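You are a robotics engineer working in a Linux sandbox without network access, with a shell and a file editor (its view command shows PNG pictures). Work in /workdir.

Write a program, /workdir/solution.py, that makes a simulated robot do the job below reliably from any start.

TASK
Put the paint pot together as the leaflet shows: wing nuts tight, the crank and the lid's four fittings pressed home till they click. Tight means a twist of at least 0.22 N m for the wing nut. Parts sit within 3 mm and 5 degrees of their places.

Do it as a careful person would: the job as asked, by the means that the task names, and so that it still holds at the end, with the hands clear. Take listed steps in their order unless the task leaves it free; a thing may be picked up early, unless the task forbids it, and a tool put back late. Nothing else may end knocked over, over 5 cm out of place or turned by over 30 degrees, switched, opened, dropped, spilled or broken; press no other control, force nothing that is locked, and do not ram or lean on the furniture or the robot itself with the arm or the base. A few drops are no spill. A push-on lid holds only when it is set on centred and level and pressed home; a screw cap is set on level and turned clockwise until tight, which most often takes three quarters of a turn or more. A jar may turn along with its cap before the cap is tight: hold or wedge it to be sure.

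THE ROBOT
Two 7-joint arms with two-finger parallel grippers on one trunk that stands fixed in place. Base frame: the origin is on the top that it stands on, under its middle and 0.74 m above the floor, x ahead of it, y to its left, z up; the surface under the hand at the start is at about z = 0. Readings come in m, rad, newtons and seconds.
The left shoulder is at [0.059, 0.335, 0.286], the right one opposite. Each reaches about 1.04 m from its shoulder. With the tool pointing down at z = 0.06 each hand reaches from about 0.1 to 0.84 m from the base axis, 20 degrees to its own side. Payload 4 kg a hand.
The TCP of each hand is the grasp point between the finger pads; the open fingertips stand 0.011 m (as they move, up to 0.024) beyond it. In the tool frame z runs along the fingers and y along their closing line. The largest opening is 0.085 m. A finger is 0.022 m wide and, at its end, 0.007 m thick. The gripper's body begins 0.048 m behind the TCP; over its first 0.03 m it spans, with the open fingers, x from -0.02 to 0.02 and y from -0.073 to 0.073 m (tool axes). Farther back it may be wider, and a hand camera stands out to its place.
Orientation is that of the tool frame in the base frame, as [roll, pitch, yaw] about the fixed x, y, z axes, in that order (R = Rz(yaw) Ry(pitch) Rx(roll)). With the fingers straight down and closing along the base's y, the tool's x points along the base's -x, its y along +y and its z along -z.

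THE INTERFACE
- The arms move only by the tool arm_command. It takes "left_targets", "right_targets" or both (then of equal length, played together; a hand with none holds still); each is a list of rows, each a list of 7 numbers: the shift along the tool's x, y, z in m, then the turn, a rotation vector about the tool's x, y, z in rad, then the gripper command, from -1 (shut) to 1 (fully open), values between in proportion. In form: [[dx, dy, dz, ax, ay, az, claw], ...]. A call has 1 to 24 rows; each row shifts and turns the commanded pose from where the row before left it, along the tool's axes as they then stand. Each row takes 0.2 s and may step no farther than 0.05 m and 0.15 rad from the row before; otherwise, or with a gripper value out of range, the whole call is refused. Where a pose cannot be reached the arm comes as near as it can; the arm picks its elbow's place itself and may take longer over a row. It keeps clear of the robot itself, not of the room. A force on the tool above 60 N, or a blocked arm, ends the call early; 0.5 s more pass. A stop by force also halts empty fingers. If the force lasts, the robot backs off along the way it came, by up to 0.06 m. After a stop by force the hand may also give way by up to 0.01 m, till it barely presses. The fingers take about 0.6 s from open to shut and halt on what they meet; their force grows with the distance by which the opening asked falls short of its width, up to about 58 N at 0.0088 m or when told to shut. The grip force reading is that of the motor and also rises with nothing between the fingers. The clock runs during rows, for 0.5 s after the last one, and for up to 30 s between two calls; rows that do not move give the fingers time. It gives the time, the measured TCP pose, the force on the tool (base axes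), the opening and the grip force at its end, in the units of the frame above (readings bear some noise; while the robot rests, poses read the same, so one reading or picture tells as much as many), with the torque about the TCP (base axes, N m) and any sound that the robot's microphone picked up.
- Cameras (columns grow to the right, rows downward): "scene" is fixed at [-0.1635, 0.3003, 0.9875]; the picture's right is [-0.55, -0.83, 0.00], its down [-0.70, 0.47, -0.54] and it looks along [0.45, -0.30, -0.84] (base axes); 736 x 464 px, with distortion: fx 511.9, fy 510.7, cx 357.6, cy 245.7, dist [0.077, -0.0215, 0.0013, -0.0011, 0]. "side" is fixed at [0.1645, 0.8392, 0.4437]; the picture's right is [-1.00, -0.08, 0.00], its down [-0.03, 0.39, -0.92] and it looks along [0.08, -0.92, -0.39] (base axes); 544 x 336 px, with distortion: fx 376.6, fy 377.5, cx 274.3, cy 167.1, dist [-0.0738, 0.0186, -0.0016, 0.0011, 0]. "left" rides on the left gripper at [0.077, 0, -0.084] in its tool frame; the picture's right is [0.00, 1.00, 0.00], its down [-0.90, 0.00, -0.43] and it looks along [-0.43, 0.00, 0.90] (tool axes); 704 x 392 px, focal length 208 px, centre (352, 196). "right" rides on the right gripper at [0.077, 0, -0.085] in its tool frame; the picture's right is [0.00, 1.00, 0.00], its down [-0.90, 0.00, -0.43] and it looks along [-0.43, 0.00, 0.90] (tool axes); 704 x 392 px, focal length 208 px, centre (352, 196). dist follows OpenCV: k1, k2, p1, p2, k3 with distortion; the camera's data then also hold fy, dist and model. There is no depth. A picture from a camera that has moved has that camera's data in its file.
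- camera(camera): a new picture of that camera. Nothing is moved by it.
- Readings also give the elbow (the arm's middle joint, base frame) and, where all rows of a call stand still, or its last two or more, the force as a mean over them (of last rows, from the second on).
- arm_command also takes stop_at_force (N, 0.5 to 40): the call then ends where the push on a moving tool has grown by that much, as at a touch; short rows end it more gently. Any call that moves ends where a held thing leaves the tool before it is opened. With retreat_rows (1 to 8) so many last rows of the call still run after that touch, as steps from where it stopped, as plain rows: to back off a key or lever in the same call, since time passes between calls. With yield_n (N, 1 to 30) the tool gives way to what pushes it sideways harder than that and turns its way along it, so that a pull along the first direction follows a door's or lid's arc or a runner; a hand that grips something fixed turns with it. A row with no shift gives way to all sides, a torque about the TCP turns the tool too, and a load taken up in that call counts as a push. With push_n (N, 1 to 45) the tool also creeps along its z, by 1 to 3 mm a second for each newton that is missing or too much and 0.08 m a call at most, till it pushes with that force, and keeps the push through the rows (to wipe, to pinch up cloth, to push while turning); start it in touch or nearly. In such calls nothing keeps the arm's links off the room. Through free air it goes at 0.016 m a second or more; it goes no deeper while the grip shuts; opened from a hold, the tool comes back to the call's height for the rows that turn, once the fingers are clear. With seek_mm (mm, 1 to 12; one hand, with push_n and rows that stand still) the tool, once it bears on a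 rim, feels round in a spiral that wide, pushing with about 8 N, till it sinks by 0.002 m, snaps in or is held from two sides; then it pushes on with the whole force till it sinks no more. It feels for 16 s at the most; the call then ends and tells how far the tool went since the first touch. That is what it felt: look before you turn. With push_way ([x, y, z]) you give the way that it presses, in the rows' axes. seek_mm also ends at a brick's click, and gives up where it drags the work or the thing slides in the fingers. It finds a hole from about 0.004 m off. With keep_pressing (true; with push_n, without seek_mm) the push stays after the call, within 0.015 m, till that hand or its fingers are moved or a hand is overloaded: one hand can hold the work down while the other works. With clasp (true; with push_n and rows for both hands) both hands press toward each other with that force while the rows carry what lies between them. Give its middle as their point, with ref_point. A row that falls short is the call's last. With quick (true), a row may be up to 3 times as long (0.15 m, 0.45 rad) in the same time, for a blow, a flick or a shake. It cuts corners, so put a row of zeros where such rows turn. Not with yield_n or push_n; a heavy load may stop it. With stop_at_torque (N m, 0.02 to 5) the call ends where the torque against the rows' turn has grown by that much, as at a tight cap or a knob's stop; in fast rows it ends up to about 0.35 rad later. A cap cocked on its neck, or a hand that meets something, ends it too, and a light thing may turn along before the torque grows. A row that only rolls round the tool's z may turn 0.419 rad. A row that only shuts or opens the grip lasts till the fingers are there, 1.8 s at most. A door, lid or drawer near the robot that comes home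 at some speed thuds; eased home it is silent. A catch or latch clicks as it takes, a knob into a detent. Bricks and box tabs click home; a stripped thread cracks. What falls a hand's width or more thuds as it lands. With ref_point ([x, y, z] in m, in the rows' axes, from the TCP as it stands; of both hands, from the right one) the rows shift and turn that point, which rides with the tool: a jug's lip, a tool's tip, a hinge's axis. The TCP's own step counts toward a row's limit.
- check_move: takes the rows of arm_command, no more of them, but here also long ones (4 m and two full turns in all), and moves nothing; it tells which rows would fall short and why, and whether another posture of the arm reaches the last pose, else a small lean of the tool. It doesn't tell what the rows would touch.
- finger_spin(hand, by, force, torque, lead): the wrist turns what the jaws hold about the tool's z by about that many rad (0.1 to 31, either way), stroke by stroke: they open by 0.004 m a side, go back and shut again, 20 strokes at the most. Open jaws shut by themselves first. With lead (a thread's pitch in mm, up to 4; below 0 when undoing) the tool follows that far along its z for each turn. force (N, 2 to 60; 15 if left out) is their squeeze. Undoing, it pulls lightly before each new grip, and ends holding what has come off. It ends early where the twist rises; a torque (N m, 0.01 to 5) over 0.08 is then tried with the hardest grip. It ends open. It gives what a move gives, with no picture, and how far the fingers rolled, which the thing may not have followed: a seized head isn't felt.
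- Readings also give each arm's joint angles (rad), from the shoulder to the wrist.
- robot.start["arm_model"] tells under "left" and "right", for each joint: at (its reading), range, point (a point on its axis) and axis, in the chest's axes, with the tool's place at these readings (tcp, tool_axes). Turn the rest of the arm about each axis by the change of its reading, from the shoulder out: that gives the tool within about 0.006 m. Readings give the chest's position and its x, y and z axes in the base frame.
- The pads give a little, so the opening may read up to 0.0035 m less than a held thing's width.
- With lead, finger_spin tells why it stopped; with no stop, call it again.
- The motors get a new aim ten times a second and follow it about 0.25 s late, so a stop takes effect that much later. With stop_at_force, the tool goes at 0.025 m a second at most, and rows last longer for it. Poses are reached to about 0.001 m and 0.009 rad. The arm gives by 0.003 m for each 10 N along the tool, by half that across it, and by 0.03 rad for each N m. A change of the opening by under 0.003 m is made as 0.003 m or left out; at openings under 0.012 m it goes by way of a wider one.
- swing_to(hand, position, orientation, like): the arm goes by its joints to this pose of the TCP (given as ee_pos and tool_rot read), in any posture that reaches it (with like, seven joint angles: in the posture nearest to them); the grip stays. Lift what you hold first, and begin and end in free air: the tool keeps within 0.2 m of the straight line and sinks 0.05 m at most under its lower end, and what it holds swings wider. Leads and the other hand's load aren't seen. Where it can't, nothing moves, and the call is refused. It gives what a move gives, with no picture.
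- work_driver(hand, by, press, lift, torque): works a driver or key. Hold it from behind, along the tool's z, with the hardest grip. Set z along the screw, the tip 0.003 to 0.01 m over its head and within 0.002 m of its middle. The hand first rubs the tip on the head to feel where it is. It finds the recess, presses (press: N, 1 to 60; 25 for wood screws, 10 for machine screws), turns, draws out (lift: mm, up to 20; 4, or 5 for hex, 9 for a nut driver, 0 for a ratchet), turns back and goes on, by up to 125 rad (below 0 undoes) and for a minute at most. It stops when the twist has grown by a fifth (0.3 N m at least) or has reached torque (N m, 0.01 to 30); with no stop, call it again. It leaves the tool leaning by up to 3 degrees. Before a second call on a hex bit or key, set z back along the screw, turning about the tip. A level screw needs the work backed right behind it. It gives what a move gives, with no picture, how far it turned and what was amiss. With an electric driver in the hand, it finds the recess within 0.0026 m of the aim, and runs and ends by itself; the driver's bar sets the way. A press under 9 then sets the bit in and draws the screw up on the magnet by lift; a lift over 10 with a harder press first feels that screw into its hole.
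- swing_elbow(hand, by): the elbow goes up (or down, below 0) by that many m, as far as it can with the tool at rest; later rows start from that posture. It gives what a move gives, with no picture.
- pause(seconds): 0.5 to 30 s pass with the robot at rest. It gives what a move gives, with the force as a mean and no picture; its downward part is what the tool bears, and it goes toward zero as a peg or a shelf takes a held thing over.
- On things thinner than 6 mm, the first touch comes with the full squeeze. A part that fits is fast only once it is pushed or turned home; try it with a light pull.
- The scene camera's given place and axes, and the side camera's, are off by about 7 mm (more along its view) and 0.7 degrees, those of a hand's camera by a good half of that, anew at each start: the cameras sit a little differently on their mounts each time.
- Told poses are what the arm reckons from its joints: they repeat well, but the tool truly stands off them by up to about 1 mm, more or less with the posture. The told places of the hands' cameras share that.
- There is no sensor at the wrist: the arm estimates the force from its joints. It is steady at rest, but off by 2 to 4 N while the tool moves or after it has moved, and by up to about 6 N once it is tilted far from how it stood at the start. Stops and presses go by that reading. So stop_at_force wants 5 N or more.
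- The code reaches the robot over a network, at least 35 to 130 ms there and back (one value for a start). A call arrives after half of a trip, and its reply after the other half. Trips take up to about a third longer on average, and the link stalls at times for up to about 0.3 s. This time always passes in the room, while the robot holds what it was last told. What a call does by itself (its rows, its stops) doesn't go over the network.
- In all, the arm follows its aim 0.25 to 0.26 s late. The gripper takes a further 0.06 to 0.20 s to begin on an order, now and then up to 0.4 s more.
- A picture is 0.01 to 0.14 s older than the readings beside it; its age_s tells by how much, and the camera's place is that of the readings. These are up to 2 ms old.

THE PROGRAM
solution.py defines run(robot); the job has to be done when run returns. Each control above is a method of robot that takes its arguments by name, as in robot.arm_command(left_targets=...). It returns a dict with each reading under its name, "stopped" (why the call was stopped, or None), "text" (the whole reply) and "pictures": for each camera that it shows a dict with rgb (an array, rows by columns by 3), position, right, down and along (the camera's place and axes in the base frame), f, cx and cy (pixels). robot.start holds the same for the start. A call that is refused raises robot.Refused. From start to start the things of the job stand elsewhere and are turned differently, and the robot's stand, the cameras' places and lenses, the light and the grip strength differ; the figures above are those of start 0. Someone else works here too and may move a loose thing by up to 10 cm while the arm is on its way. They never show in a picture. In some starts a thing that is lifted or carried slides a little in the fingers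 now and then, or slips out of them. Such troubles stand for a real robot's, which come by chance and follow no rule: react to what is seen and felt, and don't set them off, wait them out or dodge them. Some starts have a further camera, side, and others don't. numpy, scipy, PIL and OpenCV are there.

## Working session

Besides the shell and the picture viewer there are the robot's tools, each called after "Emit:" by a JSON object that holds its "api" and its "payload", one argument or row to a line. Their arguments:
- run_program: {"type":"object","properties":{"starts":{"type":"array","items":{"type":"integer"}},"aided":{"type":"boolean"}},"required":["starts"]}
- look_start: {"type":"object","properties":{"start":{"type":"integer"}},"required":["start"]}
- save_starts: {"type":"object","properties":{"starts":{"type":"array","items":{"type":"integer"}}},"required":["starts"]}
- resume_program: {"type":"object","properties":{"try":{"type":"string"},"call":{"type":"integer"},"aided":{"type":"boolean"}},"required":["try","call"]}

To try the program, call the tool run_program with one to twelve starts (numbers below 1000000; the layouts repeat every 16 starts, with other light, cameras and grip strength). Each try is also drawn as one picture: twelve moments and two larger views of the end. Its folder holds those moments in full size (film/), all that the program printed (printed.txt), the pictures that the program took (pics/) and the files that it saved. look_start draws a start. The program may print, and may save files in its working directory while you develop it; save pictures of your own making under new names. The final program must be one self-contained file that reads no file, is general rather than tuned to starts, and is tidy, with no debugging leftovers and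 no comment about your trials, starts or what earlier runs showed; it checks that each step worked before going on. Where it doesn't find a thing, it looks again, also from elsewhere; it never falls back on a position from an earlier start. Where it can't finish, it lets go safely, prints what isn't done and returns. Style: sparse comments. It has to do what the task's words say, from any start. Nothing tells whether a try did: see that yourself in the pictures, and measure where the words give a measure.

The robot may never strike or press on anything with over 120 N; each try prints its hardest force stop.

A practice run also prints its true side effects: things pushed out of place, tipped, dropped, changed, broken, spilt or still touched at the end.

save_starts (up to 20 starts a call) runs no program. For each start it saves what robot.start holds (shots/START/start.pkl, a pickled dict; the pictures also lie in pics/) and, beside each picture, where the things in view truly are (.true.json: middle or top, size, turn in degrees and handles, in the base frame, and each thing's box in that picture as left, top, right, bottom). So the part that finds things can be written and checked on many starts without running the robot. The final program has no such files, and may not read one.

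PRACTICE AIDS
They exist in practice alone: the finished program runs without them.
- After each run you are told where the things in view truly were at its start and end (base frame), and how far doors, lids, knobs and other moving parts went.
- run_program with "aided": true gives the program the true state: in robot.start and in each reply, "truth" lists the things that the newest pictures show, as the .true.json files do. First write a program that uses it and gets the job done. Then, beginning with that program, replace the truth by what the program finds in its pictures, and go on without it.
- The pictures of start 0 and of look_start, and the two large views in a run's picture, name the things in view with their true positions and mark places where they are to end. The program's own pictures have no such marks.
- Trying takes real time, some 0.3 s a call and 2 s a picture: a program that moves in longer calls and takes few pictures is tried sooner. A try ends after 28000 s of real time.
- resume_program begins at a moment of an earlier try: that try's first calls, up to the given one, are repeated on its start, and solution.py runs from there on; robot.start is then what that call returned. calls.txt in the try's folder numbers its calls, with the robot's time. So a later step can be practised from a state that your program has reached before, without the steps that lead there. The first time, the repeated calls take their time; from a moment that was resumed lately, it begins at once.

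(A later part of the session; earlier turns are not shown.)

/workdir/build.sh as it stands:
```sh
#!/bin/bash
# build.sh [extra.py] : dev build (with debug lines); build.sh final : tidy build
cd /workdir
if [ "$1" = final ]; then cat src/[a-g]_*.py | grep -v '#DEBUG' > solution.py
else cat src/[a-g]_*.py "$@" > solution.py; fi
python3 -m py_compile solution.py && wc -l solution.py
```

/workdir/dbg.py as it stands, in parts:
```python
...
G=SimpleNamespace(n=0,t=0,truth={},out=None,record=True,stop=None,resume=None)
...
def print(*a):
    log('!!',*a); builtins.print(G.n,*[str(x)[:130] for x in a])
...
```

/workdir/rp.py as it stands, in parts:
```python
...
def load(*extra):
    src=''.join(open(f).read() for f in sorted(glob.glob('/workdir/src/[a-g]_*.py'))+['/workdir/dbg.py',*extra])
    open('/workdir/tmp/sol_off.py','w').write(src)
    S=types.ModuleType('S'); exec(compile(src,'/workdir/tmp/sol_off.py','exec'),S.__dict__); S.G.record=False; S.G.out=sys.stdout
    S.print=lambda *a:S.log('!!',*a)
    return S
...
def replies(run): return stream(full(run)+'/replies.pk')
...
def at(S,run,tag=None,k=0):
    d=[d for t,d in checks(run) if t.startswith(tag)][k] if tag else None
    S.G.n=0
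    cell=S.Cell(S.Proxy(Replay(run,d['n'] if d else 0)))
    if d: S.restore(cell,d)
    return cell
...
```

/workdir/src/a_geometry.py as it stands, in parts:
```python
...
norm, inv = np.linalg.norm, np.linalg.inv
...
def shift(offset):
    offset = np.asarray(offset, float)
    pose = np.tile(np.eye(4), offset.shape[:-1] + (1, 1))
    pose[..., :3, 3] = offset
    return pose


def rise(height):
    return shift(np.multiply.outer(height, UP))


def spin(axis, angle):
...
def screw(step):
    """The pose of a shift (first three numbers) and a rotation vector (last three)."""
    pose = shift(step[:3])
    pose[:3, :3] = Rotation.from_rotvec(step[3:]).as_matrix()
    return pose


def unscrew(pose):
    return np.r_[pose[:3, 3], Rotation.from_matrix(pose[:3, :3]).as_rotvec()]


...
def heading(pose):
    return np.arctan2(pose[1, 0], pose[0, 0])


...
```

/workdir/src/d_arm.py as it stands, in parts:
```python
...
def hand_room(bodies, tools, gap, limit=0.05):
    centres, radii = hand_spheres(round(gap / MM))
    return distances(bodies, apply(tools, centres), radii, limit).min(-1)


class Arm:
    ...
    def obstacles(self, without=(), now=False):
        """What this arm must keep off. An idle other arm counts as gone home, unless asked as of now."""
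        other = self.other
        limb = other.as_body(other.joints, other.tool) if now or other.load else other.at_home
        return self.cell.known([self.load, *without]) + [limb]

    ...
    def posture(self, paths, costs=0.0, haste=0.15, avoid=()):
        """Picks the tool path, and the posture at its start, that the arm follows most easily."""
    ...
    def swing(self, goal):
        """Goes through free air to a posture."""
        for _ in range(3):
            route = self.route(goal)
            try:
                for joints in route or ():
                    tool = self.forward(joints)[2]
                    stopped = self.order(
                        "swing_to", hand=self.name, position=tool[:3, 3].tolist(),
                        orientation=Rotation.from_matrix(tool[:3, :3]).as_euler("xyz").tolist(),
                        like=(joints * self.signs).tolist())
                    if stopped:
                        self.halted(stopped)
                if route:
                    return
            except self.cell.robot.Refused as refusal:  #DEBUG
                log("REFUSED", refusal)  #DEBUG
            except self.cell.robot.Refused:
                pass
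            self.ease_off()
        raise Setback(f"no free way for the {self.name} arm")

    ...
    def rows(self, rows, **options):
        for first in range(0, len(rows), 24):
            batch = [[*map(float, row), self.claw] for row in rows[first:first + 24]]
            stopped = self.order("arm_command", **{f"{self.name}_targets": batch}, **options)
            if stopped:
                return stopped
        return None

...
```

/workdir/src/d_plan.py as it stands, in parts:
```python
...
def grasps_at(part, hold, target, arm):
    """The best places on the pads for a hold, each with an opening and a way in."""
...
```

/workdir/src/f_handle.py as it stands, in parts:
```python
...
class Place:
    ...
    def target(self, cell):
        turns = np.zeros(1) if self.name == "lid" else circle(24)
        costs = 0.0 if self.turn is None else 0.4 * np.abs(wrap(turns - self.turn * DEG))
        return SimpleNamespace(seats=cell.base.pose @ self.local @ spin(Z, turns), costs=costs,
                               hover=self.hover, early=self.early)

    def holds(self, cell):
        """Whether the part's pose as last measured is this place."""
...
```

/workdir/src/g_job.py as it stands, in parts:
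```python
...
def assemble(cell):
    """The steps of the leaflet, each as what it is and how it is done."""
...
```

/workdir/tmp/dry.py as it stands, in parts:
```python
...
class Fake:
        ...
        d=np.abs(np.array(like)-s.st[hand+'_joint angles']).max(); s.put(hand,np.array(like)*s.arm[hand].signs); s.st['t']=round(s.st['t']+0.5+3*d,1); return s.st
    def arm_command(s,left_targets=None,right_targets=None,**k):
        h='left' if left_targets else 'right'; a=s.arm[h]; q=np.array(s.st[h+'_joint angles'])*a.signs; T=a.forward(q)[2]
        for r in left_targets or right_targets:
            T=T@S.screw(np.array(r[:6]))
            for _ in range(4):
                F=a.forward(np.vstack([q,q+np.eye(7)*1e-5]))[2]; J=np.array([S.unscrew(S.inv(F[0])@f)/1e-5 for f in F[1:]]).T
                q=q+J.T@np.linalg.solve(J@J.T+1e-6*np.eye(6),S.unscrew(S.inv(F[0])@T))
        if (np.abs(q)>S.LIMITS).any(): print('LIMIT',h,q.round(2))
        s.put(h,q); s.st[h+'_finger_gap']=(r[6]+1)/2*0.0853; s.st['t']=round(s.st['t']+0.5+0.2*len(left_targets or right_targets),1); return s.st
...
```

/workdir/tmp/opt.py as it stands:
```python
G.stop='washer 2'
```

```bash
cd /workdir && cut -c1-210 runs/024_start0/log.txt | head -170
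```

```text
  26    74    3 bench [ 0.3705 -0.1453 -0.0006] 0.46
  26    74    6 sorted pot [ 0.37  -0.145  0.077] 0.51 err [-0.4  0.1 -1.2] tilt 0/0
  26    74    6 sorted lid [0.429 0.084 0.04 ] 0.71 err [-0.9 -0.6  0. ] tilt 0/0
  26    74    6 sorted gasket [ 0.301 -0.475  0.026] 0.92 err [ 1.5 -0.2  0.6] tilt 0/0
  26    74    7 sorted liner [ 0.456 -0.345  0.061] 0.67 err [ 0.9 -0.2 -0.1] tilt 1/0
  26    74    8 sorted washer 1 [0.244 0.06  0.021] 0.89 err [-0.8 -0.2 -2.3] tilt 5/0
  26    74    8 sorted washer 2 [0.244 0.115 0.023] 0.94 err [-0.6 -0.1 -0.5] tilt 3/0
  26    74    8 sorted washer 3 [0.245 0.005 0.023] 0.91 err [-0.3  0.1 -0.4] tilt 4/0
  26    74   25 sorted stirrer [ 0.161 -0.068  0.076] 0.69 err [-0.4 -0.2 -0.6] tilt 0/0
  26    74   25 sorted tube [ 0.456 -0.485  0.072] 0.77 err [ 1.3 -0.4 -0.4] tilt 1/0
  26    74   25 sorted coupler [0.365 0.353 0.009] 0.74 err [-0.4 -1.9 -0.2] tilt 89/90
  26    74   25 sorted valve [0.226 0.278 0.019] 0.67 err [-1.2 -0.1 -0.6] tilt 84/86
  26    74   25 sorted gauge [0.183 0.183 0.017] 0.76 err [-0.5 -2.7 -2.8] tilt 5/0
  26    74   25 sorted crank [0.483 0.307 0.021] 0.75 err [-2.3 -1.3 -0.1] tilt 89/90
  26    74   25 sorted nut 1 [ 0.161 -0.249  0.007] 0.83 err [ 0.2 -0.3 -0.8] tilt 91/90
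  26    74   25 sorted nut 2 [0.167 0.13  0.006] 0.8 err [-0.7 -0.5 -1.6] tilt 89/90
  26    74   25 sorted nut 3 [ 0.293 -0.316  0.019] 0.72 err [ 1.1 -0.3 -0.5] tilt 92/90
  30   105   25 glance right cost 1.8 dist 0.21
  34   114   25 glance right cost 4.8 dist 0.21
  38   121   25 glance right cost 8.5 dist 0.21
  43   130   26 glance right cost 10.6 dist 0.21
  47   138   26 glance left cost 1.0 dist 0.21
  51   147   26 glance left cost 5.0 dist 0.21
  55   156   27 glance left cost 7.9 dist 0.21
  59   161   27 glance left cost 9.9 dist 0.21
  60   161   30 explored pot [ 0.37  -0.145  0.077] 0.51 err [-0.1  0.4 -0.7] tilt 1/0
  60   161   30 explored lid [0.43  0.085 0.04 ] 0.68 err [-0.1  0.3  0.2] tilt 0/0
  60   161   30 explored liner [ 0.455 -0.345  0.061] 0.65 err [0.5 0.1 0.2] tilt 1/0
  60   161   30 explored stirrer [ 0.161 -0.069  0.076] 0.66 err [-0.2 -0.5 -1.2] tilt 1/0
  60   161   30 explored gasket [ 0.301 -0.475  0.027] 0.85 err [ 1.3 -0.5  1.6] tilt 1/0
  60   161   30 explored tube [ 0.456 -0.485  0.072] 0.65 err [ 1.2 -0.   0.4] tilt 1/0
  60   161   30 explored coupler [0.365 0.354 0.009] 0.67 err [-0.4 -0.7 -0.5] tilt 89/90
  60   161   30 explored valve [0.226 0.279 0.02 ] 0.66 err [-1.   0.8 -0.4] tilt 82/86
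  60   161   30 explored gauge [0.183 0.184 0.018] 0.74 err [-0.2 -1.8 -2.4] tilt 4/0
  60   161   30 explored crank [0.485 0.309 0.02 ] 0.7 err [ 0.   0.9 -0.5] tilt 89/90
  60   161   30 explored washer 1 [0.245 0.059 0.023] 0.89 err [-0.3 -0.6 -0.2] tilt 3/0
  60   161   30 explored nut 1 [ 0.161 -0.25   0.008] 0.74 err [-0.  -1.   0.2] tilt 91/90
  60   161   30 explored washer 2 [0.245 0.115 0.023] 0.89 err [-0.3 -0.3  0.1] tilt 2/0
  60   161   30 explored nut 2 [0.167 0.129 0.007] 0.8 err [-0.7 -0.7 -0.9] tilt 88/90
  60   161   30 explored washer 3 [0.245 0.005 0.023] 0.87 err [-0.1 -0.4  0.4] tilt 3/0
  60   161   30 explored nut 3 [ 0.293 -0.317  0.02 ] 0.74 err [ 0.6 -0.7 -0.2] tilt 91/90
  60   161   30 == CHECK liner 0
  63   181   31 glance right cost 0.8 dist 0.21
  66   184   31 glance right cost 2.8 dist 0.21
  67   184   31 sorted liner [ 0.455 -0.344  0.061] 0.81 err [ 0.5  0.7 -0. ] tilt 0/0
  67   184   32 confirm liner [ 0.455 -0.345  0.061] 0.81 [[0.81, 0.74], [0.82, 0.73]] err [ 0.2  0.4 -0.5] tilt 0/0
  67   184   32 holds liner aside 217.6 high -5.2 lean 0.5
  67   184  412 detour [50. 50. 50. 50. 50. 50. 50. 50. 50. 50. 50. 50.]
  67   184  443 detour [50. 50. 50. 50. 50. 50. 50. 50. 50. 50. 50. 50.]
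  67   184  452 pick liner right cost 51.1 tilts [0. 0.] open 20 touch False
  70   228  453 hover liner [ 0.455 -0.344  0.061] 0.71 0.66 err [ 0.1  0.6 -0.2] tilt 0/0
  75   233  453 gripped liner gap 3.6 of 4.0
  84   255  453 lowered liner above 5.0 [ 1.4 -2.3  0.8] True
  88   259  453 == CHECK liner 1
  90   262  453 glance right cost 0.4 dist 0.21
  93   265  454 glance right cost 2.8 dist 0.21
  94   265  454 sorted liner [ 0.491 -0.264  0.061] 0.78 err [-0.1 -0.1 -0.2] tilt 1/0
  94   265  454 confirm liner [ 0.491 -0.264  0.061] 0.78 [[0.77, 0.74], [0.76, 0.69]] err [-0.2 -0.3 -0.5] tilt 0/0
  94   265  454 holds liner aside 170.3 high -5.7 lean 0.5
  94   265  917 detour [50. 50. 50. 50. 50. 50. 50. 50. 50. 50. 50. 50.]
  94   265  946 detour [50. 50. 50. 50. 50. 50. 50. 50. 50. 50. 50. 50.]
  94   265  946 pick liner right cost 50.6 tilts [0. 0.] open 20 touch False
  97   299  946 hover liner [ 0.491 -0.264  0.061] 0.83 0.65 err [ 0.   0.2 -0.2] tilt 0/0
 102   304  946 gripped liner gap 3.2 of 4.0
 109   314  946 lowered liner above 5.5 [1.2 0.2 2.2] True
 113   319  946 == CHECK liner 2
 115   321  946 glance right cost 0.4 dist 0.21
 118   325  946 glance right cost 2.3 dist 0.21
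 119   325  947 sorted liner [ 0.491 -0.265  0.061] 0.79 err [ 0.1  0.2 -0. ] tilt 0/0
 119   325  947 confirm liner [ 0.491 -0.265  0.061] 0.79 [[0.82, 0.72], [0.75, 0.69]] err [-0.3  0.2 -0.5] tilt 0/0
 119   325  947 holds liner aside 170.6 high -5.7 lean 0.5
 119   325 1352 detour [50. 50. 50. 50. 50. 50. 50. 50. 50. 50. 50. 50.]
 119   325 1392 detour [50. 50. 50. 50. 50. 50. 50. 50. 50. 50. 50. 50.]
 119   325 1392 pick liner right cost 50.5 tilts [0. 0.] open 20 touch False
 122   358 1393 hover liner [ 0.491 -0.264  0.061] 0.86 0.65 err [ 0.   0.6 -0.2] tilt 0/0
 131   367 1393 gripped liner gap 3.6 of 4.0
 140   378 1393 lowered liner above 4.7 [ 1.5 -0.6 -0.4] True
 144   381 1393 == CHECK liner 3
 146   384 1393 glance right cost 0.4 dist 0.21
 149   389 1393 glance right cost 2.4 dist 0.21
 150   389 1394 sorted liner [ 0.49  -0.264  0.061] 0.8 err [-0.6  0.4  0.2] tilt 0/0
 150   389 1394 confirm liner [ 0.49  -0.264  0.061] 0.79 [[0.83, 0.7], [0.75, 0.7]] err [-0.6  0.3 -0.5] tilt 0/0
 150   389 1394 holds liner aside 169.6 high -5.7 lean 0.6
 150   389 1770 detour [50. 50. 50. 50. 50. 50. 50. 50. 50. 50. 50. 50.]
 150   389 1798 detour [50. 50. 50. 50. 50. 50. 50. 50. 50. 50. 50. 50.]
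 150   389 1798 pick liner right cost 50.7 tilts [0. 0.] open 20 touch False
 153   426 1798 hover liner [ 0.491 -0.263  0.061] 0.82 0.66 err [ 0.   0.7 -0.2] tilt 0/0
 162   434 1799 gripped liner gap 4.0 of 4.0
 170   447 1799 lowered liner above 4.1 [ 1.6 -0.9  1.7] True
 174   451 1799 == CHECK liner 4
 176   453 1799 glance right cost 0.4 dist 0.21
 179   456 1799 glance right cost 2.7 dist 0.21
 180   456 1799 sorted liner [ 0.49  -0.264  0.061] 0.78 err [0.1 1.  0.1] tilt 1/0
 180   456 1799 confirm liner [ 0.49  -0.265  0.061] 0.78 [[0.78, 0.74], [0.75, 0.72]] err [-0.   0.4 -0.5] tilt 0/0
 180   456 1799 holds liner aside 169.9 high -5.7 lean 0.5
 180   456 2212 detour [50. 50. 50. 50. 50. 50. 50. 50. 50. 50. 50. 50.]
 180   456 2241 detour [50. 50. 50. 50. 50. 50. 50. 50. 50. 50. 50. 50.]
 180   456 2241 pick liner right cost 50.7 tilts [0. 0.] open 20 touch False
 183   492 2242 hover liner [ 0.491 -0.264  0.061] 0.81 0.66 err [ 0.7  0.7 -0.2] tilt 0/0
 189   499 2242 gripped liner gap 3.6 of 4.0
 190   500 2242   >> arm_command [] stopped in row 3 (right hand): the held thing left the tool; the commanded pose is now the measured one
 191   502 2242 !! liner: the liner slipped out of the fingers
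 191   502 2242 == CHECK liner 5
 193   505 2242 glance right cost 0.6 dist 0.30
 196   509 2242 glance right cost 2.2 dist 0.30
 199   515 2242 glance right cost 4.4 dist 0.30
 200   515 2243 sorted liner [ 0.484 -0.252  0.062] 0.76 err [0.3 0.2 1.4] tilt 0/0
 202   520 2243 glance right cost 0.8 dist 0.21
 206   524 2244 glance right cost 2.1 dist 0.21
 207   524 2244 sorted liner [ 0.485 -0.251  0.061] 0.79 err [0.9 0.5 0.2] tilt 0/0
 207   524 2244 confirm liner [ 0.485 -0.252  0.061] 0.79 [[0.69, 0.69], [0.86, 0.71]] err [ 0.6  0.1 -0.5] tilt 0/0
 207   524 2244 holds liner aside 157.2 high -5.8 lean 0.5
 207   524 2245 pick liner right cost 2.2 tilts [0. 1.] open 12 touch False
 210   534 2245 hover liner [ 0.485 -0.251  0.061] 0.82 0.64 err [ 1.   0.6 -0.2] tilt 0/0
 217   541 2245 gripped liner gap 4.0 of 4.0
 229   556 2245 glance left cost 3.4 dist 0.23
 232   556 2246 base pot [ 0.37  -0.144  0.079] 0.74 0.68 err [0.5 1.1 0.5] tilt 0/0
 232   556 2246 held liner [ 0.374 -0.141  0.189] 0.72 [[0.78, 0.48], [0.65, 0.48]] slid [ 3.8  5.  -1.2  0.6  0.4  2.2] err [0.4 0.1 0.1] tilt 1/1
 240   562 2246 base pot [ 0.37  -0.145  0.079] 0.75 0.67 err [0.4 0.4 0.8] tilt 1/0
 240   562 2246 held liner [ 0.371 -0.142  0.166] 0.7 [[0.76, 0.46], [0.64, 0.49]] slid [-0.6  0.1  0.5 -0.4  0.2  0.1] err [0.  0.1 0.9] tilt 1/1
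 245   564 2246 base pot [ 0.37  -0.145  0.079] 0.78 0.68 err [0.2 0.3 0.8] tilt 1/0
 245   564 2246 held liner [ 0.372 -0.144  0.166] 0.7 [[0.77, 0.46], [0.64, 0.48]] slid [ 0.1 -0.3 -0.2 -0.1 -0.1 -0.3] err [0.1 0.5 0.3] tilt 1/0
 250   567 2247 base pot [ 0.37  -0.145  0.079] 0.78 0.68 err [-0.2 -0.   0.6] tilt 1/0
 250   567 2247 held liner [ 0.372 -0.144  0.165] 0.68 [[0.71, 0.46], [0.65, 0.48]] slid [ 0.1 -0.2 -0.5 -0.  -0.2 -0.2] err [-0.2  0.3  0.3] tilt 1/0
 255   570 2247 base pot [ 0.37  -0.145  0.079] 0.79 0.67 err [0.2 0.3 0.8] tilt 1/0
 255   570 2247 held liner [ 0.37  -0.143  0.166] 0.71 [[0.76, 0.45], [0.65, 0.49]] slid [-0.2  0.4  0.6  0.1  0.1 -0.2] err [0.5 0.8 0.8] tilt 1/1
 259   577 2247 lowered liner above 3.3 [ 2.2 -1.1  0.9] True
 265   581 2247 base pot [ 0.37  -0.145  0.078] 0.74 0.83 err [0.2 0.3 0.3] tilt 1/0
 265   581 2247 sits liner [ 0.371 -0.144  0.07 ] 0.69 err [0.7 0.1 0.6] tilt 0/0
 265   581 2247 holds liner aside 1.0 high 0.9 lean 0.6
 265   581 2247 == CHECK stirrer 0
 269   592 2248 glance left cost 2.0 dist 0.22
 273   600 2248 glance left cost 2.9 dist 0.22
 274   600 2248 sorted stirrer [ 0.161 -0.067  0.076] 0.67 err [ 0.5  0.6 -0.8] tilt 0/0
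 274   600 2249 confirm stirrer [ 0.161 -0.067  0.077] 0.68 [[0.63, 0.97], [0.65, 0.98]] err [ 0.4  0.5 -0. ] tilt 0/0
 274   600 2249 holds stirrer aside 222.6 high -25.8 lean 0.6
 274   600 2249 pick stirrer right cost 1.6 tilts [0. 1.] open 24 touch False
 278   617 2249 hover stirrer [ 0.162 -0.068  0.077] 0.8 0.97 err [ 0.7  0.4 -0. ] tilt 0/0
 287   626 2249 gripped stirrer gap 8.0 of 8.0
 297   639 2249 glance left cost 1.9 dist 0.24
 300   639 2250 base pot [ 0.371 -0.145  0.079] 0.74 0.87 err [0.6 0.1 1.1] tilt 1/0
 300   639 2250 held stirrer [ 0.37  -0.144  0.226] 0.61 [[0.58, 0.81], [0.66, 0.87]] slid [ 0.1  0.3  1.9 -0.1 -0.7  1.8] err [-0.5  0.7  1.3] tilt 1/1
 307   644 2250 base pot [ 0.37  -0.145  0.079] 0.75 0.87 err [ 0.4 -0.   0.9] tilt 1/0
 307   644 2251 held stirrer [ 0.372 -0.145  0.2  ] 0.61 [[0.58, 0.87], [0.64, 0.88]] slid [-0.1 -0.4 -0.1 -0.4  0.2  0. ] err [0.6 1.  0.9] tilt 1/1
 312   647 2251 base pot [ 0.37  -0.145  0.079] 0.76 0.87 err [0.5 0.1 0.9] tilt 1/0
 312   647 2251 held stirrer [ 0.371 -0.144  0.201] 0.61 [[0.58, 0.88], [0.64, 0.87]] slid [ 0.4  0.2  0.   0.1 -0.2  0.1] err [0.4 0.3 1.7] tilt 0/0
 317   650 2251 base pot [ 0.37  -0.145  0.079] 0.76 0.87 err [ 0.5 -0.1  1. ] tilt 1/0
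 317   650 2251 held stirrer [ 0.372 -0.144  0.2  ] 0.62 [[0.61, 0.87], [0.62, 0.9]] slid [-0.  -0.1  0.2 -0.1  0.2 -0. ] err [0.8 0.6 1.2] tilt 1/1
 322   652 2251 base pot [ 0.371 -0.145  0.079] 0.76 0.87 err [ 0.6 -0.1  0.8] tilt 1/0
 322   652 2252 held stirrer [ 0.371 -0.145  0.2  ] 0.6 [[0.58, 0.87], [0.63, 0.89]] slid [ 0.2  0.1 -0.3  0.1 -0.1 -0.1] err [0.6 0.5 0.8] tilt 0/0
 326   660 2252 lowered stirrer above 0.3 [0.9 0.3 0.6] True
 332   665 2252 base pot [ 0.37  -0.145  0.079] 0.75 0.87 err [0.2 0.1 0.6] tilt 0/0
 332   665 2252 sits stirrer [ 0.371 -0.145  0.102] 0.67 err [0.3 1.3 0.6] tilt 1/0
 332   665 2252 holds stirrer aside 0.9 high 0.0 lean 0.3
 332   665 2252 == CHECK gasket 0
 336   674 2252 glance right cost 1.3 dist 0.20
 340   679 2253 glance right cost 2.3 dist 0.20
 341   679 2253 sorted gasket [ 0.3   -0.475  0.025] 0.95 err [-0.1 -0.1  0.4] tilt 0/0
 341   679 2253 confirm gasket [ 0.3   -0.475  0.025] 0.96 [[0.97, 1.0], [0.94, 1.0]] err [-0.1 -0.1  0.4] tilt 0/0
 341   679 2253 holds gasket aside 337.2 high -92.6 lean 0.5
 341   679 2268 pick gasket right cost 3.7 tilts [15. 15.] open 28 touch True
 344   698 2269 hover gasket [ 0.3   -0.475  0.026] 0.94 0.83 err [-0.1 -0.1  0.5] tilt 0/0
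 352   707 2269 touch dz -2.2
 354   709 2269 gripped gasket gap 10.4 of 12.0
 358   718 2269   >> swing_to ['heard: thud'] stopped (right hand): the held thing left the tool; the commanded pose is now the measured one
 359   719 2269 !! gasket: the gasket slipped out of the fingers
 359   719 2269 == CHECK gasket 1
 361   724 2269 glance right cost 0.8 dist 0.30
 364   727 2269 glance right cost 2.2 dist 0.30
 367   732 2269 glance right cost 2.9 dist 0.30
```

View /workdir/runs/024_start0/film.png

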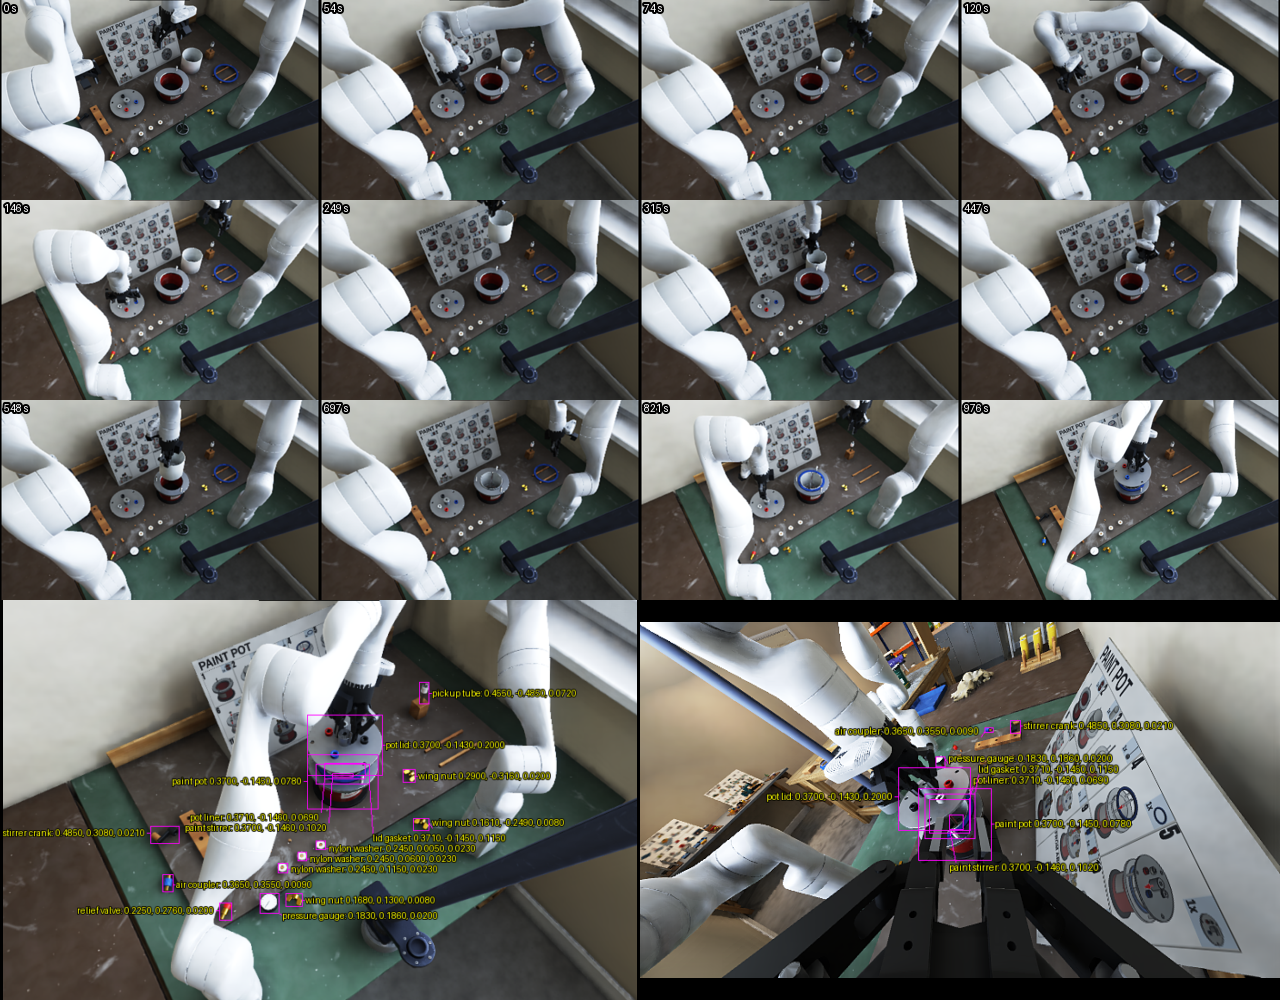

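```bash
cd /workdir && cut -c1-190 runs/024_start0/log.txt | sed -n '171,260p' | grep -v ' base pot' | head -70
```

```text
 368   732 2270 sorted gasket [ 0.325 -0.45   0.022] 0.9 err [ 1.3 -1.1 -0.5] tilt 7/7
 370   736 2270 glance right cost 0.9 dist 0.20
 373   740 2270 glance right cost 2.0 dist 0.20
 374   740 2271 sorted gasket [ 0.324 -0.449  0.022] 0.74 err [-0.1 -0.2 -0.7] tilt 6/7
 374   740 2271 confirm gasket [ 0.324 -0.449  0.022] 0.73 [[0.8, 1.0], [0.66, 1.0]] err [-0.1 -0.2 -0.6] tilt 6/7
 374   740 2271 holds gasket aside 307.4 high -95.3 lean 6.0
 374   740 2281 pick gasket right cost 3.1 tilts [6. 0.] open 28 touch False
 377   756 2281 hover gasket [ 0.324 -0.45   0.023] 0.85 0.92 err [-0.4 -0.5 -0.3] tilt 6/7
 384   764 2281 gripped gasket gap 12.0 of 12.0
 394   778 2281 glance left cost 1.7 dist 0.23
 397   778 2282 held gasket [ 0.369 -0.148  0.203] 0.55 [[0.44, 0.94], [0.69, 0.77]] slid [-3.1 -0.6 -2.3  2.1  0.7 -0.4] err [ 0.2  0.3 -2.8] tilt 3/1
 405   784 2283 held gasket [ 0.37  -0.145  0.131] 0.74 [[0.76, 0.8], [0.72, 0.75]] slid [ 0.1 -0.2  1.  -0.5 -0.3 -0.1] err [ 0.1  0.1 -1.2] tilt 1/2
 407   787 2283 lowered gasket above 1.1 [ 1.2 -1.5 -1.5] True
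 413   791 2283 sits gasket [ 0.371 -0.144  0.114] 0.88 err [-0.2  0.2 -1.2] tilt 1/0
 413   791 2283 holds gasket aside 1.1 high -1.4 lean 1.0
 413   791 2283 == CHECK lid 0
 416   808 2283 glance left cost 0.9 dist 0.23
 419   811 2283 glance left cost 3.1 dist 0.23
 420   811 2284 sorted lid [0.43  0.085 0.04 ] 0.83 err [-0.3 -0.   0.4] tilt 0/0
 420   811 2284 confirm lid [0.43  0.085 0.04 ] 0.83 [[0.88, 1.0], [0.78, 1.0]] err [-0.3  0.   0.4] tilt 0/0
 420   811 2284 holds lid aside 237.4 high -94.9 lean 0.2
 420   811 2284 pick lid left cost 1.0 tilts [0. 0.] open 46 touch False
 423   822 2284 hover lid [0.431 0.085 0.04 ] 0.82 0.96 err [0.7 0.1 0.2] tilt 0/0
 430   830 2284 gripped lid gap 29.1 of 30.0
 440   846 2285 glance right cost 3.4 dist 0.25
 443   846 2286 held lid [ 0.37  -0.144  0.225] 0.8 [[0.73, 0.85], [0.86, 0.82]] slid [ 0.1 -0.9 -1.  -0.2  0.   6.7] err [-0.4  0.1 -0.7] tilt 1/1
 451   852 2286 held lid [ 0.371 -0.147  0.201] 0.82 [[0.78, 0.86], [0.85, 0.83]] slid [ 0.1  0.1  0.1  0.2 -0.1 -0.2] err [-0.   0.4 -0.6] tilt 0/0
 455   856 2286 lowered lid above -3.4 [ 1.7  1.5 -4.4] False
 460   859 2286 held lid [ 0.37  -0.146  0.167] 0.82 [[0.79, 0.81], [0.86, 0.82]] slid [-0.1 -0.3  0.1 -0.   0.  -0.1] err [-0.8  0.2 -1.1] tilt 0/0
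 465   861 2287 held lid [ 0.371 -0.148  0.168] 0.82 [[0.78, 0.81], [0.85, 0.82]] slid [0.4 0.6 0.5 0.1 0.  0. ] err [-0.6  0.3 -0.8] tilt 0/0
 470   864 2287 held lid [ 0.371 -0.146  0.167] 0.83 [[0.8, 0.81], [0.86, 0.82]] slid [-0.6 -0.8 -0.7 -0.1 -0.   0.1] err [-0.3  0.7  0.2] tilt 0/0
 473   867 2287 lowered lid above 23.6 [-0.5  1.1 -4.1] True
 474   869 2287 lowered lid above 23.6 [-0.6  1.2 -3.2] True
 480   873 2287 held lid [ 0.372 -0.148  0.201] 0.81 [[0.79, 0.85], [0.84, 0.82]] slid [ 0.7  0.7  0.4  0.8 -0.6 -0.1] err [-0.2  0.1 -0.5] tilt 1/1
 485   876 2288 held lid [ 0.371 -0.147  0.201] 0.81 [[0.79, 0.86], [0.84, 0.82]] slid [-0.2 -0.2 -0.2 -0.1 -0.  -0. ] err [ 0.  -0.3 -0.3] tilt 0/0
 490   878 2288 held lid [ 0.372 -0.146  0.202] 0.81 [[0.78, 0.86], [0.84, 0.82]] slid [ 0.   0.   0.3 -0.   0.   0. ] err [-0.4 -0.3 -0.4] tilt 0/0
 494   882 2288 lowered lid above -3.2 [-0.6  1.  -3.8] False
 499   885 2288 held lid [ 0.37  -0.146  0.167] 0.82 [[0.79, 0.8], [0.86, 0.82]] slid [-0.2  0.1 -0.3  0.  -0.  -0.1] err [ 0.1  0.  -0.5] tilt 0/0
 504   888 2289 held lid [ 0.371 -0.146  0.168] 0.83 [[0.79, 0.8], [0.86, 0.82]] slid [-0.1 -0.5  0.1  0.   0.   0.2] err [-0.2  0.7 -0.5] tilt 0/1
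 507   891 2289 lowered lid above 24.5 [ 0.9  1.3 -4.1] True
 508   892 2289 lowered lid above 24.3 [ 0.7  1.3 -4.5] True
 509   898 2289   >> arm_command [] stopped in row 10 (left hand): it sank and bears again, or is held from two sides; the commanded pose is now the measured one
 509   898 2289 seek stopped in row 10 (left hand): it sank and bears again, or is held from two sides; the commanded pose is now the measured one t: 897.7
left_ee_pos: [0.3705, -0.1456, 0.1778]
left_tool_rot: [-3.133, 0.024, -1.239]
left_force: [1.3, 0.6, -3.9]
left_mean force: [-0.03, 2.63, 1.55]
left_torque: [-0.22, 0.15, 0.12]
left_finger_gap: 0.0284
left_grasp_force: 57.5
left_joint angles: [0.96, 0.735, -0.073, 1.201, 0.066, 1.23, 0.202]
 510   899 2289 lowered lid above 19.7 [ 1.4  1.2 -4.3] True
 511   900 2289 lowered lid above 19.6 [ 1.3  1.3 -4.3] True
 516   904 2289 held lid [ 0.372 -0.147  0.202] 0.78 [[0.75, 0.85], [0.82, 0.83]] slid [ 1.1  1.4  0.1  3.7 -2.5 -0. ] err [-0.5  0.3 -0.2] tilt 5/5
 520   906 2289 held lid [ 0.371 -0.147  0.201] 0.82 [[0.79, 0.85], [0.84, 0.83]] slid [-0.   0.1  0.1  0.  -0.1 -0.1] err [-0.8  0.4 -0.7] tilt 0/0
 522   908 2289 lowered lid above -3.3 [ 0.7  0.8 -5.5] False
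 526   910 2290 held lid [ 0.37  -0.147  0.167] 0.82 [[0.8, 0.8], [0.84, 0.83]] slid [ 0.  -0.1  0.1  0.   0.  -0.1] err [ 0.  -0.1 -1. ] tilt 0/0
 531   912 2290 held lid [ 0.371 -0.147  0.167] 0.81 [[0.79, 0.8], [0.84, 0.83]] slid [-0.   0.3 -0.3  0.   0.  -0. ] err [-0.1  0.7 -0.6] tilt 0/0
 533   915 2290 lowered lid above 24.6 [-0.2  0.3 -6.3] True
 534   916 2290 lowered lid above 24.1 [ 0.3  0.7 -4.9] True
 535   926 2290   >> arm_command [] stopped in row 10 (left hand): it sank and bears again, or is held from two sides; the commanded pose is now the measured one
 535   926 2290 seek stopped in row 10 (left hand): it sank and bears again, or is held from two sides; the commanded pose is now the measured one t: 925.8
left_ee_pos: [0.3691, -0.1457, 0.1759]
left_tool_rot: [-3.118, 0.08, -1.237]
left_force: [3.1, 0.8, -2.5]
left_mean force: [0.49, 2.37, 1.65]
left_torque: [-0.11, 0.18, -0.04]
left_finger_gap: 0.0284
left_grasp_force: 57.6
left_joint angles: [0.979, 0.773, -0.075, 1.133, 0.096, 1.312, 0.176
```

```bash
cd /workdir && cat > tmp/q.py <<'E'
import sys; sys.path.insert(0,'/workdir')
from rp import *
import time
S=load(); cell=at(S,'024_start0','liner 1')
print('pot heading',np.degrees(S.heading(cell.base.pose)), cell.base.pose)
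part=cell.parts['liner']
place=S.assemble(cell)[0][1]; t=place.target(cell)
arm=cell.arms[1]
for k in (0,6,12):
    point,width,angle,_=part.holds[k]
    frame=S.shift(np.array(point)*S.MM)@S.spin(S.Z,angle-np.pi/2)@S.DOWN
    hold=S.SimpleNamespace(frame=frame,width=width*S.MM,spread=0,pitch=0)
    t0=time.time();o=S.grasps_at(part,hold,t,arm); print(len(o),time.time()-t0)
    for op in o[:1]:
        t0=time.time();print(op.cost,op.opening,arm.posture([op.path]) is not None,time.time()-t0)
        paths = S.rise(np.linspace(t.hover, t.early, 4)) @ (t.seats @ op.grasp)[:, None]
        for gap in (0.01,0.004):
            print(S.hand_room(arm.obstacles([part]),paths,gap,0.007)[::4]*1000)
E
python3 tmp/q.py
```

```text
pot heading -122.37811861962203 [[-0.5355  0.8445  0.0053  0.3696]
 [-0.8445 -0.5355 -0.0079 -0.144 ]
 [-0.0039 -0.0087  1.      0.0113]
 [ 0.      0.      0.      1.    ]]
3 0.01288461685180664
0.4020979020979021 0.02 True 0.0015065670013427734
[[ 7.      7.      7.     -5.8652]
 [ 7.      7.      7.     -5.9378]
 [ 7.      7.      7.     -5.8652]
 [ 7.      7.      7.     -5.8652]
 [ 7.      7.      7.     -5.8652]
 [ 7.      7.      6.9686 -5.9452]]
[[ 7.      7.      7.     -5.7503]
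 [ 7.      7.      7.     -5.7503]
 [ 7.      7.      7.     -5.7503]
 [ 7.      7.      7.     -5.7503]
 [ 7.      7.      7.     -5.7503]
 [ 7.      7.      7.     -5.7503]]
3 0.012890815734863281
0.4020979020979021 0.02 True 0.001523733139038086
[[ 7.      7.      6.2447 -5.8652]
 [ 7.      7.      7.     -5.8652]
 [ 7.      7.      7.     -5.8652]
 [ 7.      7.      7.     -5.8652]
 [ 7.      7.      7.     -5.8652]
 [ 7.      7.      7.     -5.8652]]
[[ 7.      7.      7.     -5.7503]
 [ 7.      7.      7.     -5.7503]
 [ 7.      7.      7.     -5.7503]
 [ 7.      7.      7.     -5.7503]
 [ 7.      7.      7.     -5.7503]
 [ 7.      7.      7.     -5.7503]]
3 0.012832880020141602
0.4020979020979021 0.02 True 0.0015175342559814453
[[ 7.      7.      7.     -5.8652]
 [ 7.      7.      7.     -5.8652]
 [ 7.      7.      7.     -5.8652]
 [ 7.      7.      7.     -5.8652]
 [ 7.      7.      7.     -5.8652]
 [ 7.      7.      7.     -5.8652]]
[[ 7.      7.      7.     -5.7503]
 [ 7.      7.      7.     -5.7503]
 [ 7.      7.      7.     -5.7503]
 [ 7.      7.      7.     -5.7503]
 [ 7.      7.      7.     -5.7503]
 [ 7.      7.      7.     -5.7503]]
```

```bash
cd /workdir && cat > tmp/q.py <<'E'
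import sys; sys.path.insert(0,'/workdir')
from rp import *
from scipy.spatial.transform import Rotation as Ro
S=load()
R=replies('024_start0')
def pose(r,h):
    T=S.shift(np.array(r[h+'_ee_pos'])); T[:3,:3]=Ro.from_euler('xyz',r[h+'_tool_rot']).as_matrix(); return T
last=None
for n,name,k,r in R:
    if name=='arm_command' and (232<n<260 or 300<n<327):
        h='left' if 'left_targets' in k else 'right'
        rows=np.array(k[h+'_targets']); T=pose(last,h); G=T
        for row in rows: G=G@S.screw(row[:6])
        N=pose(r,h)
        print(n,len(rows),'asked',((G-T)[:3,3]*1000).round(1),'went',((N-T)[:3,3]*1000).round(1),'rot asked',(S.unscrew(S.inv(T)@G)[3:]*1000).round(0),'went',(S.unscrew(S.inv(T)@N)[3:]*1000).round(0))
    if isinstance(r,dict) and 'left_ee_pos' in r: last=r
E
python3 tmp/q.py
```

```text
233 1 asked [-0.9  0.2  0.7] went [-1.3  0.1  0.3] rot asked [-24.  -8.  72.] went [-29.  -8.  71.]
234 1 asked [0.4 0.1 0.4] went [ 0.9 -0.5  1.4] rot asked [5. 0. 1.] went [9. 8. 0.]
235 1 asked [-0.5  0.6 -1. ] went [-0.8  1.5 -1.9] rot asked [-4. -8.  1.] went [ -5. -12.   2.]
236 2 asked [  1.   -0.7 -24.1] went [  0.9  -1.2 -24.5] rot asked [ 1.  4. -1.] went [-0. -0. -0.]
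237 1 asked [0.1 0.5 0.4] went [ 0.3 -0.1  1.3] rot asked [ 1.  4. -1.] went [5. 9. 0.]
238 1 asked [-0.2  0.6 -0.9] went [-0.1  1.8 -1.7] rot asked [-4. -5. -1.] went [-4. -9. -9.]
241 1 asked [ 0.6 -1.8  0.3] went [ 0.  -2.2  1.1] rot asked [-2.  5. 12.] went [-9.  7. 16.]
242 1 asked [ 0.6  0.4 -0.8] went [ 0.9  0.7 -1.9] rot asked [ 7. -2. -4.] went [11. -5. -0.]
243 1 asked [-0.3 -0.3  1.1] went [-0.1  0.2  1.3] rot asked [-4.  3. -4.] went [-5.  7. -9.]
246 1 asked [-0.4  0.  -0.2] went [-0.7 -1.3  0.9] rot asked [-0. -6.  0.] went [-0. -2. -0.]
247 1 asked [ 0.3  1.3 -1.1] went [ 0.   2.2 -1.5] rot asked [-0. -4.  0.] went [-3. -7. -0.]
248 1 asked [ 0.3 -0.9  0.4] went [ 0.8 -1.1  0.3] rot asked [3. 3. 0.] went [7. 7. 1.]
251 1 asked [-0.7  0.   0.4] went [-1.1  0.4  0.8] rot asked [-2. -6. -5.] went [-4. -7. -1.]
252 1 asked [ 0.4 -0.4 -0.4] went [ 0.9 -0.9 -0.7] rot asked [ 2.  1. -4.] went [ 1.  0. -8.]
253 1 asked [-0.5  0.5  0.3] went [-0.8  0.9 -0.3] rot asked [1. 1. 4.] went [ 3. -0.  8.]
256 1 asked [ 0.4 -0.4  0.3] went [ 0.9 -0.6  0.7] rot asked [-4.  1. -8.] went [ 1.  0. -9.]
257 1 asked [-0.5  0.2 -0.4] went [-1.2  0.6 -0.3] rot asked [-5.  1.  1.] went [-7.  5.  1.]
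258 1 asked [ 0.7 -0.4 -0.1] went [ 0.9 -0.6 -0.3] rot asked [ 2. -4.  0.] went [-2. -7. -0.]
259 20 asked [ -1.6  -0.9 -99.7] went [ -0.9  -0.4 -93.4] rot asked [4. 3. 1.] went [ 6.  9. -2.]
301 1 asked [ 1.3 -1.  -1.1] went [ 1.8 -1.2 -0.4] rot asked [ 3. -7. 30.] went [-1. -0. 28.]
302 1 asked [-0.5  0.2 -0.7] went [-0.6  0.5 -0.8] rot asked [ 3. -6.  2.] went [  8. -10.  -1.]
303 2 asked [  0.8   0.3 -24.9] went [  0.3   0.  -25.4] rot asked [-5.  4.  3.] went [-4. -1. 10.]
304 1 asked [0.5 0.3 0.5] went [0.7 1.  0.7] rot asked [-1.  5. -7.] went [  3.   8. -10.]
305 1 asked [-0.2 -0.7 -0.2] went [ 0.4 -1.4 -0.4] rot asked [-4. -3.  3.] went [-11.  -5.   1.]
308 1 asked [-1.8  0.3  0. ] went [-2.4  1.3  0.3] rot asked [16.  4.  4.] went [19.  9.  0.]
309 1 asked [ 0.6 -1.  -0.3] went [ 0.6 -1.7 -0.6] rot asked [-3. -5.  4.] went [-4. -9.  9.]
310 1 asked [0.  0.7 0.3] went [0.6 1.  1.1] rot asked [ 1.  4. -5.] went [-0. -0.  0.]
313 1 asked [-0.3 -0.2 -0.7] went [-0.3 -0.8 -1.2] rot asked [-2.  0. -4.] went [-0.  0. -9.]
314 1 asked [-0.   0.6  0.5] went [-0.8  0.8  0.2] rot asked [-2.  0.  5.] went [ 0. -0.  2.]
315 1 asked [ 0.8 -0.2  0.3] went [ 1.6 -0.2  0.3] rot asked [-2.  0.  3.] went [-8.  3.  7.]
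318 1 asked [-1.1 -0.3 -0.1] went [-1.4 -0.8 -0.3] rot asked [ 9. -1. -3.] went [ 8. -3.  1.]
319 1 asked [0.3 0.5 0.2] went [0.3 1.5 0.6] rot asked [ 1.  2. -4.] went [ 4.  8. -9.]
320 1 asked [-0.  -1.  -0.4] went [-0.5 -1.3 -0.4] rot asked [-3. -6.  5.] went [-4. -8. -1.]
323 1 asked [0.5 0.4 0. ] went [0.9 0.8 0.2] rot asked [-0.  1.  2.] went [ 0. -0.  9.]
324 1 asked [-0.4 -0.4 -0.2] went [-0.7 -1.1 -0.8] rot asked [-0.  1. -7.] went [-0. -1. -9.]
325 1 asked [0.3 0.7 0.6] went [0.5 1.2 0.8] rot asked [-0.  2.  2.] went [ 0. -0.  0.]
326 21 asked [  -0.7   -1.2 -101.2] went [  0.3  -1.4 -97.9] rot asked [-0.  2.  2.] went [3. 8. 9.]
```

```bash
cd /workdir && cat > tmp/q.py <<'E'
import sys; sys.path.insert(0,'/workdir')
from rp import *
from scipy.spatial.transform import Rotation as Ro
S=load()
R=replies('024_start0')
def P(p,r):
    T=S.shift(np.array(p)); T[:3,:3]=Ro.from_euler('xyz',r).as_matrix(); return T
pose=lambda r,h:P(r[h+'_ee_pos'],r[h+'_tool_rot'])
for mode in ('meas','req','always'):
    cmd={h:pose(R[0][3],h) for h in('left','right')}; E=[];W=[]; k0={}
    for n,name,k,r in R[1:]:
        if name=='swing_to' and isinstance(r,dict):
            h=k['hand']; cmd[h]=pose(r,h) if mode!='req' or r['stopped'] else P(k['position'],k['orientation']); k0[h]=0
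            W.append((pose(r,h)-P(k['position'],k['orientation']))[:3,3]*1000)
        if name=='arm_command':
            h='left' if 'left_targets' in k else 'right'
            rows=np.array(k[h+'_targets'])
            for row in rows: cmd[h]=cmd[h]@S.screw(row[:6])
            if r['stopped']: cmd[h]=pose(r,h); continue
            k0[h]=k0.get(h,0)+1
            if np.abs(rows[:,:6]).max()>0: E.append(np.r_[(pose(r,h)-cmd[h])[:3,3]*1000,S.unscrew(S.inv(cmd[h])@pose(r,h))[3:]*1000,k0[h],np.abs(rows[:,:3].sum(0)).max()*1000])
            if mode=='always': cmd[h]=pose(r,h)
    E=np.array(E); print(mode,len(E),'mean',E.mean(0).round(2),'std',E.std(0).round(2))
    for nm,m in (('first',E[:,6]<=2),('small',E[:,7]<3),('big',E[:,7]>10)): print('   ',nm,m.sum(),E[m,:6].mean(0).round(2),E[m,:6].std(0).round(2))
print('swing err',np.mean(W,0),np.std(W,0))
E
python3 tmp/q.py
```

```text
meas 249 mean [-0.09 -0.09  0.02 -0.11 -0.11  1.23 16.44 12.05] std [ 0.42  0.53  0.46  3.34  3.27  3.66 18.53 21.04]
    first 28 [-0.18  0.08 -0.06  0.36 -0.79  0.87] [0.34 0.48 0.49 3.85 3.42 3.89]
    small 169 [-0.05 -0.14  0.08 -0.15  0.26  1.59] [0.41 0.55 0.47 3.5  3.29 3.72]
    big 69 [-0.2   0.   -0.07 -0.09 -0.79  0.72] [0.42 0.47 0.42 2.93 3.01 3.43]
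req 249 mean [-0.03 -0.05 -0.07 -0.41 -0.32  0.08 16.44 12.05] std [ 0.39  0.47  0.36  2.58  2.79  2.74 18.53 21.04]
    first 28 [-0.1   0.02 -0.21 -0.26 -0.34 -0.21] [0.3  0.31 0.26 2.68 2.73 2.58]
    small 169 [ 0.01 -0.08 -0.07 -0.49 -0.24  0.05] [0.38 0.5  0.35 2.72 2.97 2.71]
    big 69 [-0.13 -0.02 -0.08 -0.33 -0.4   0.38] [0.39 0.38 0.39 2.2  2.27 2.7 ]
always 249 mean [-0.02 -0.01  0.   -0.06 -0.11  0.01 16.44 12.05] std [ 0.41  0.46  0.46  3.17  3.23  3.38 18.53 21.04]
    first 28 [-0.1   0.02 -0.06 -0.06 -0.12  0.46] [0.39 0.49 0.47 3.46 3.61 3.63]
    small 169 [ 0.01 -0.03  0.01 -0.04  0.07  0.12] [0.42 0.47 0.46 3.45 3.33 3.56]
    big 69 [-0.09  0.02 -0.02 -0.22 -0.46 -0.08] [0.34 0.45 0.47 2.41 2.95 2.71]
swing err [ 0.3202 -2.1792 -0.9238] [ 3.5502 21.4684  9.0881]
```

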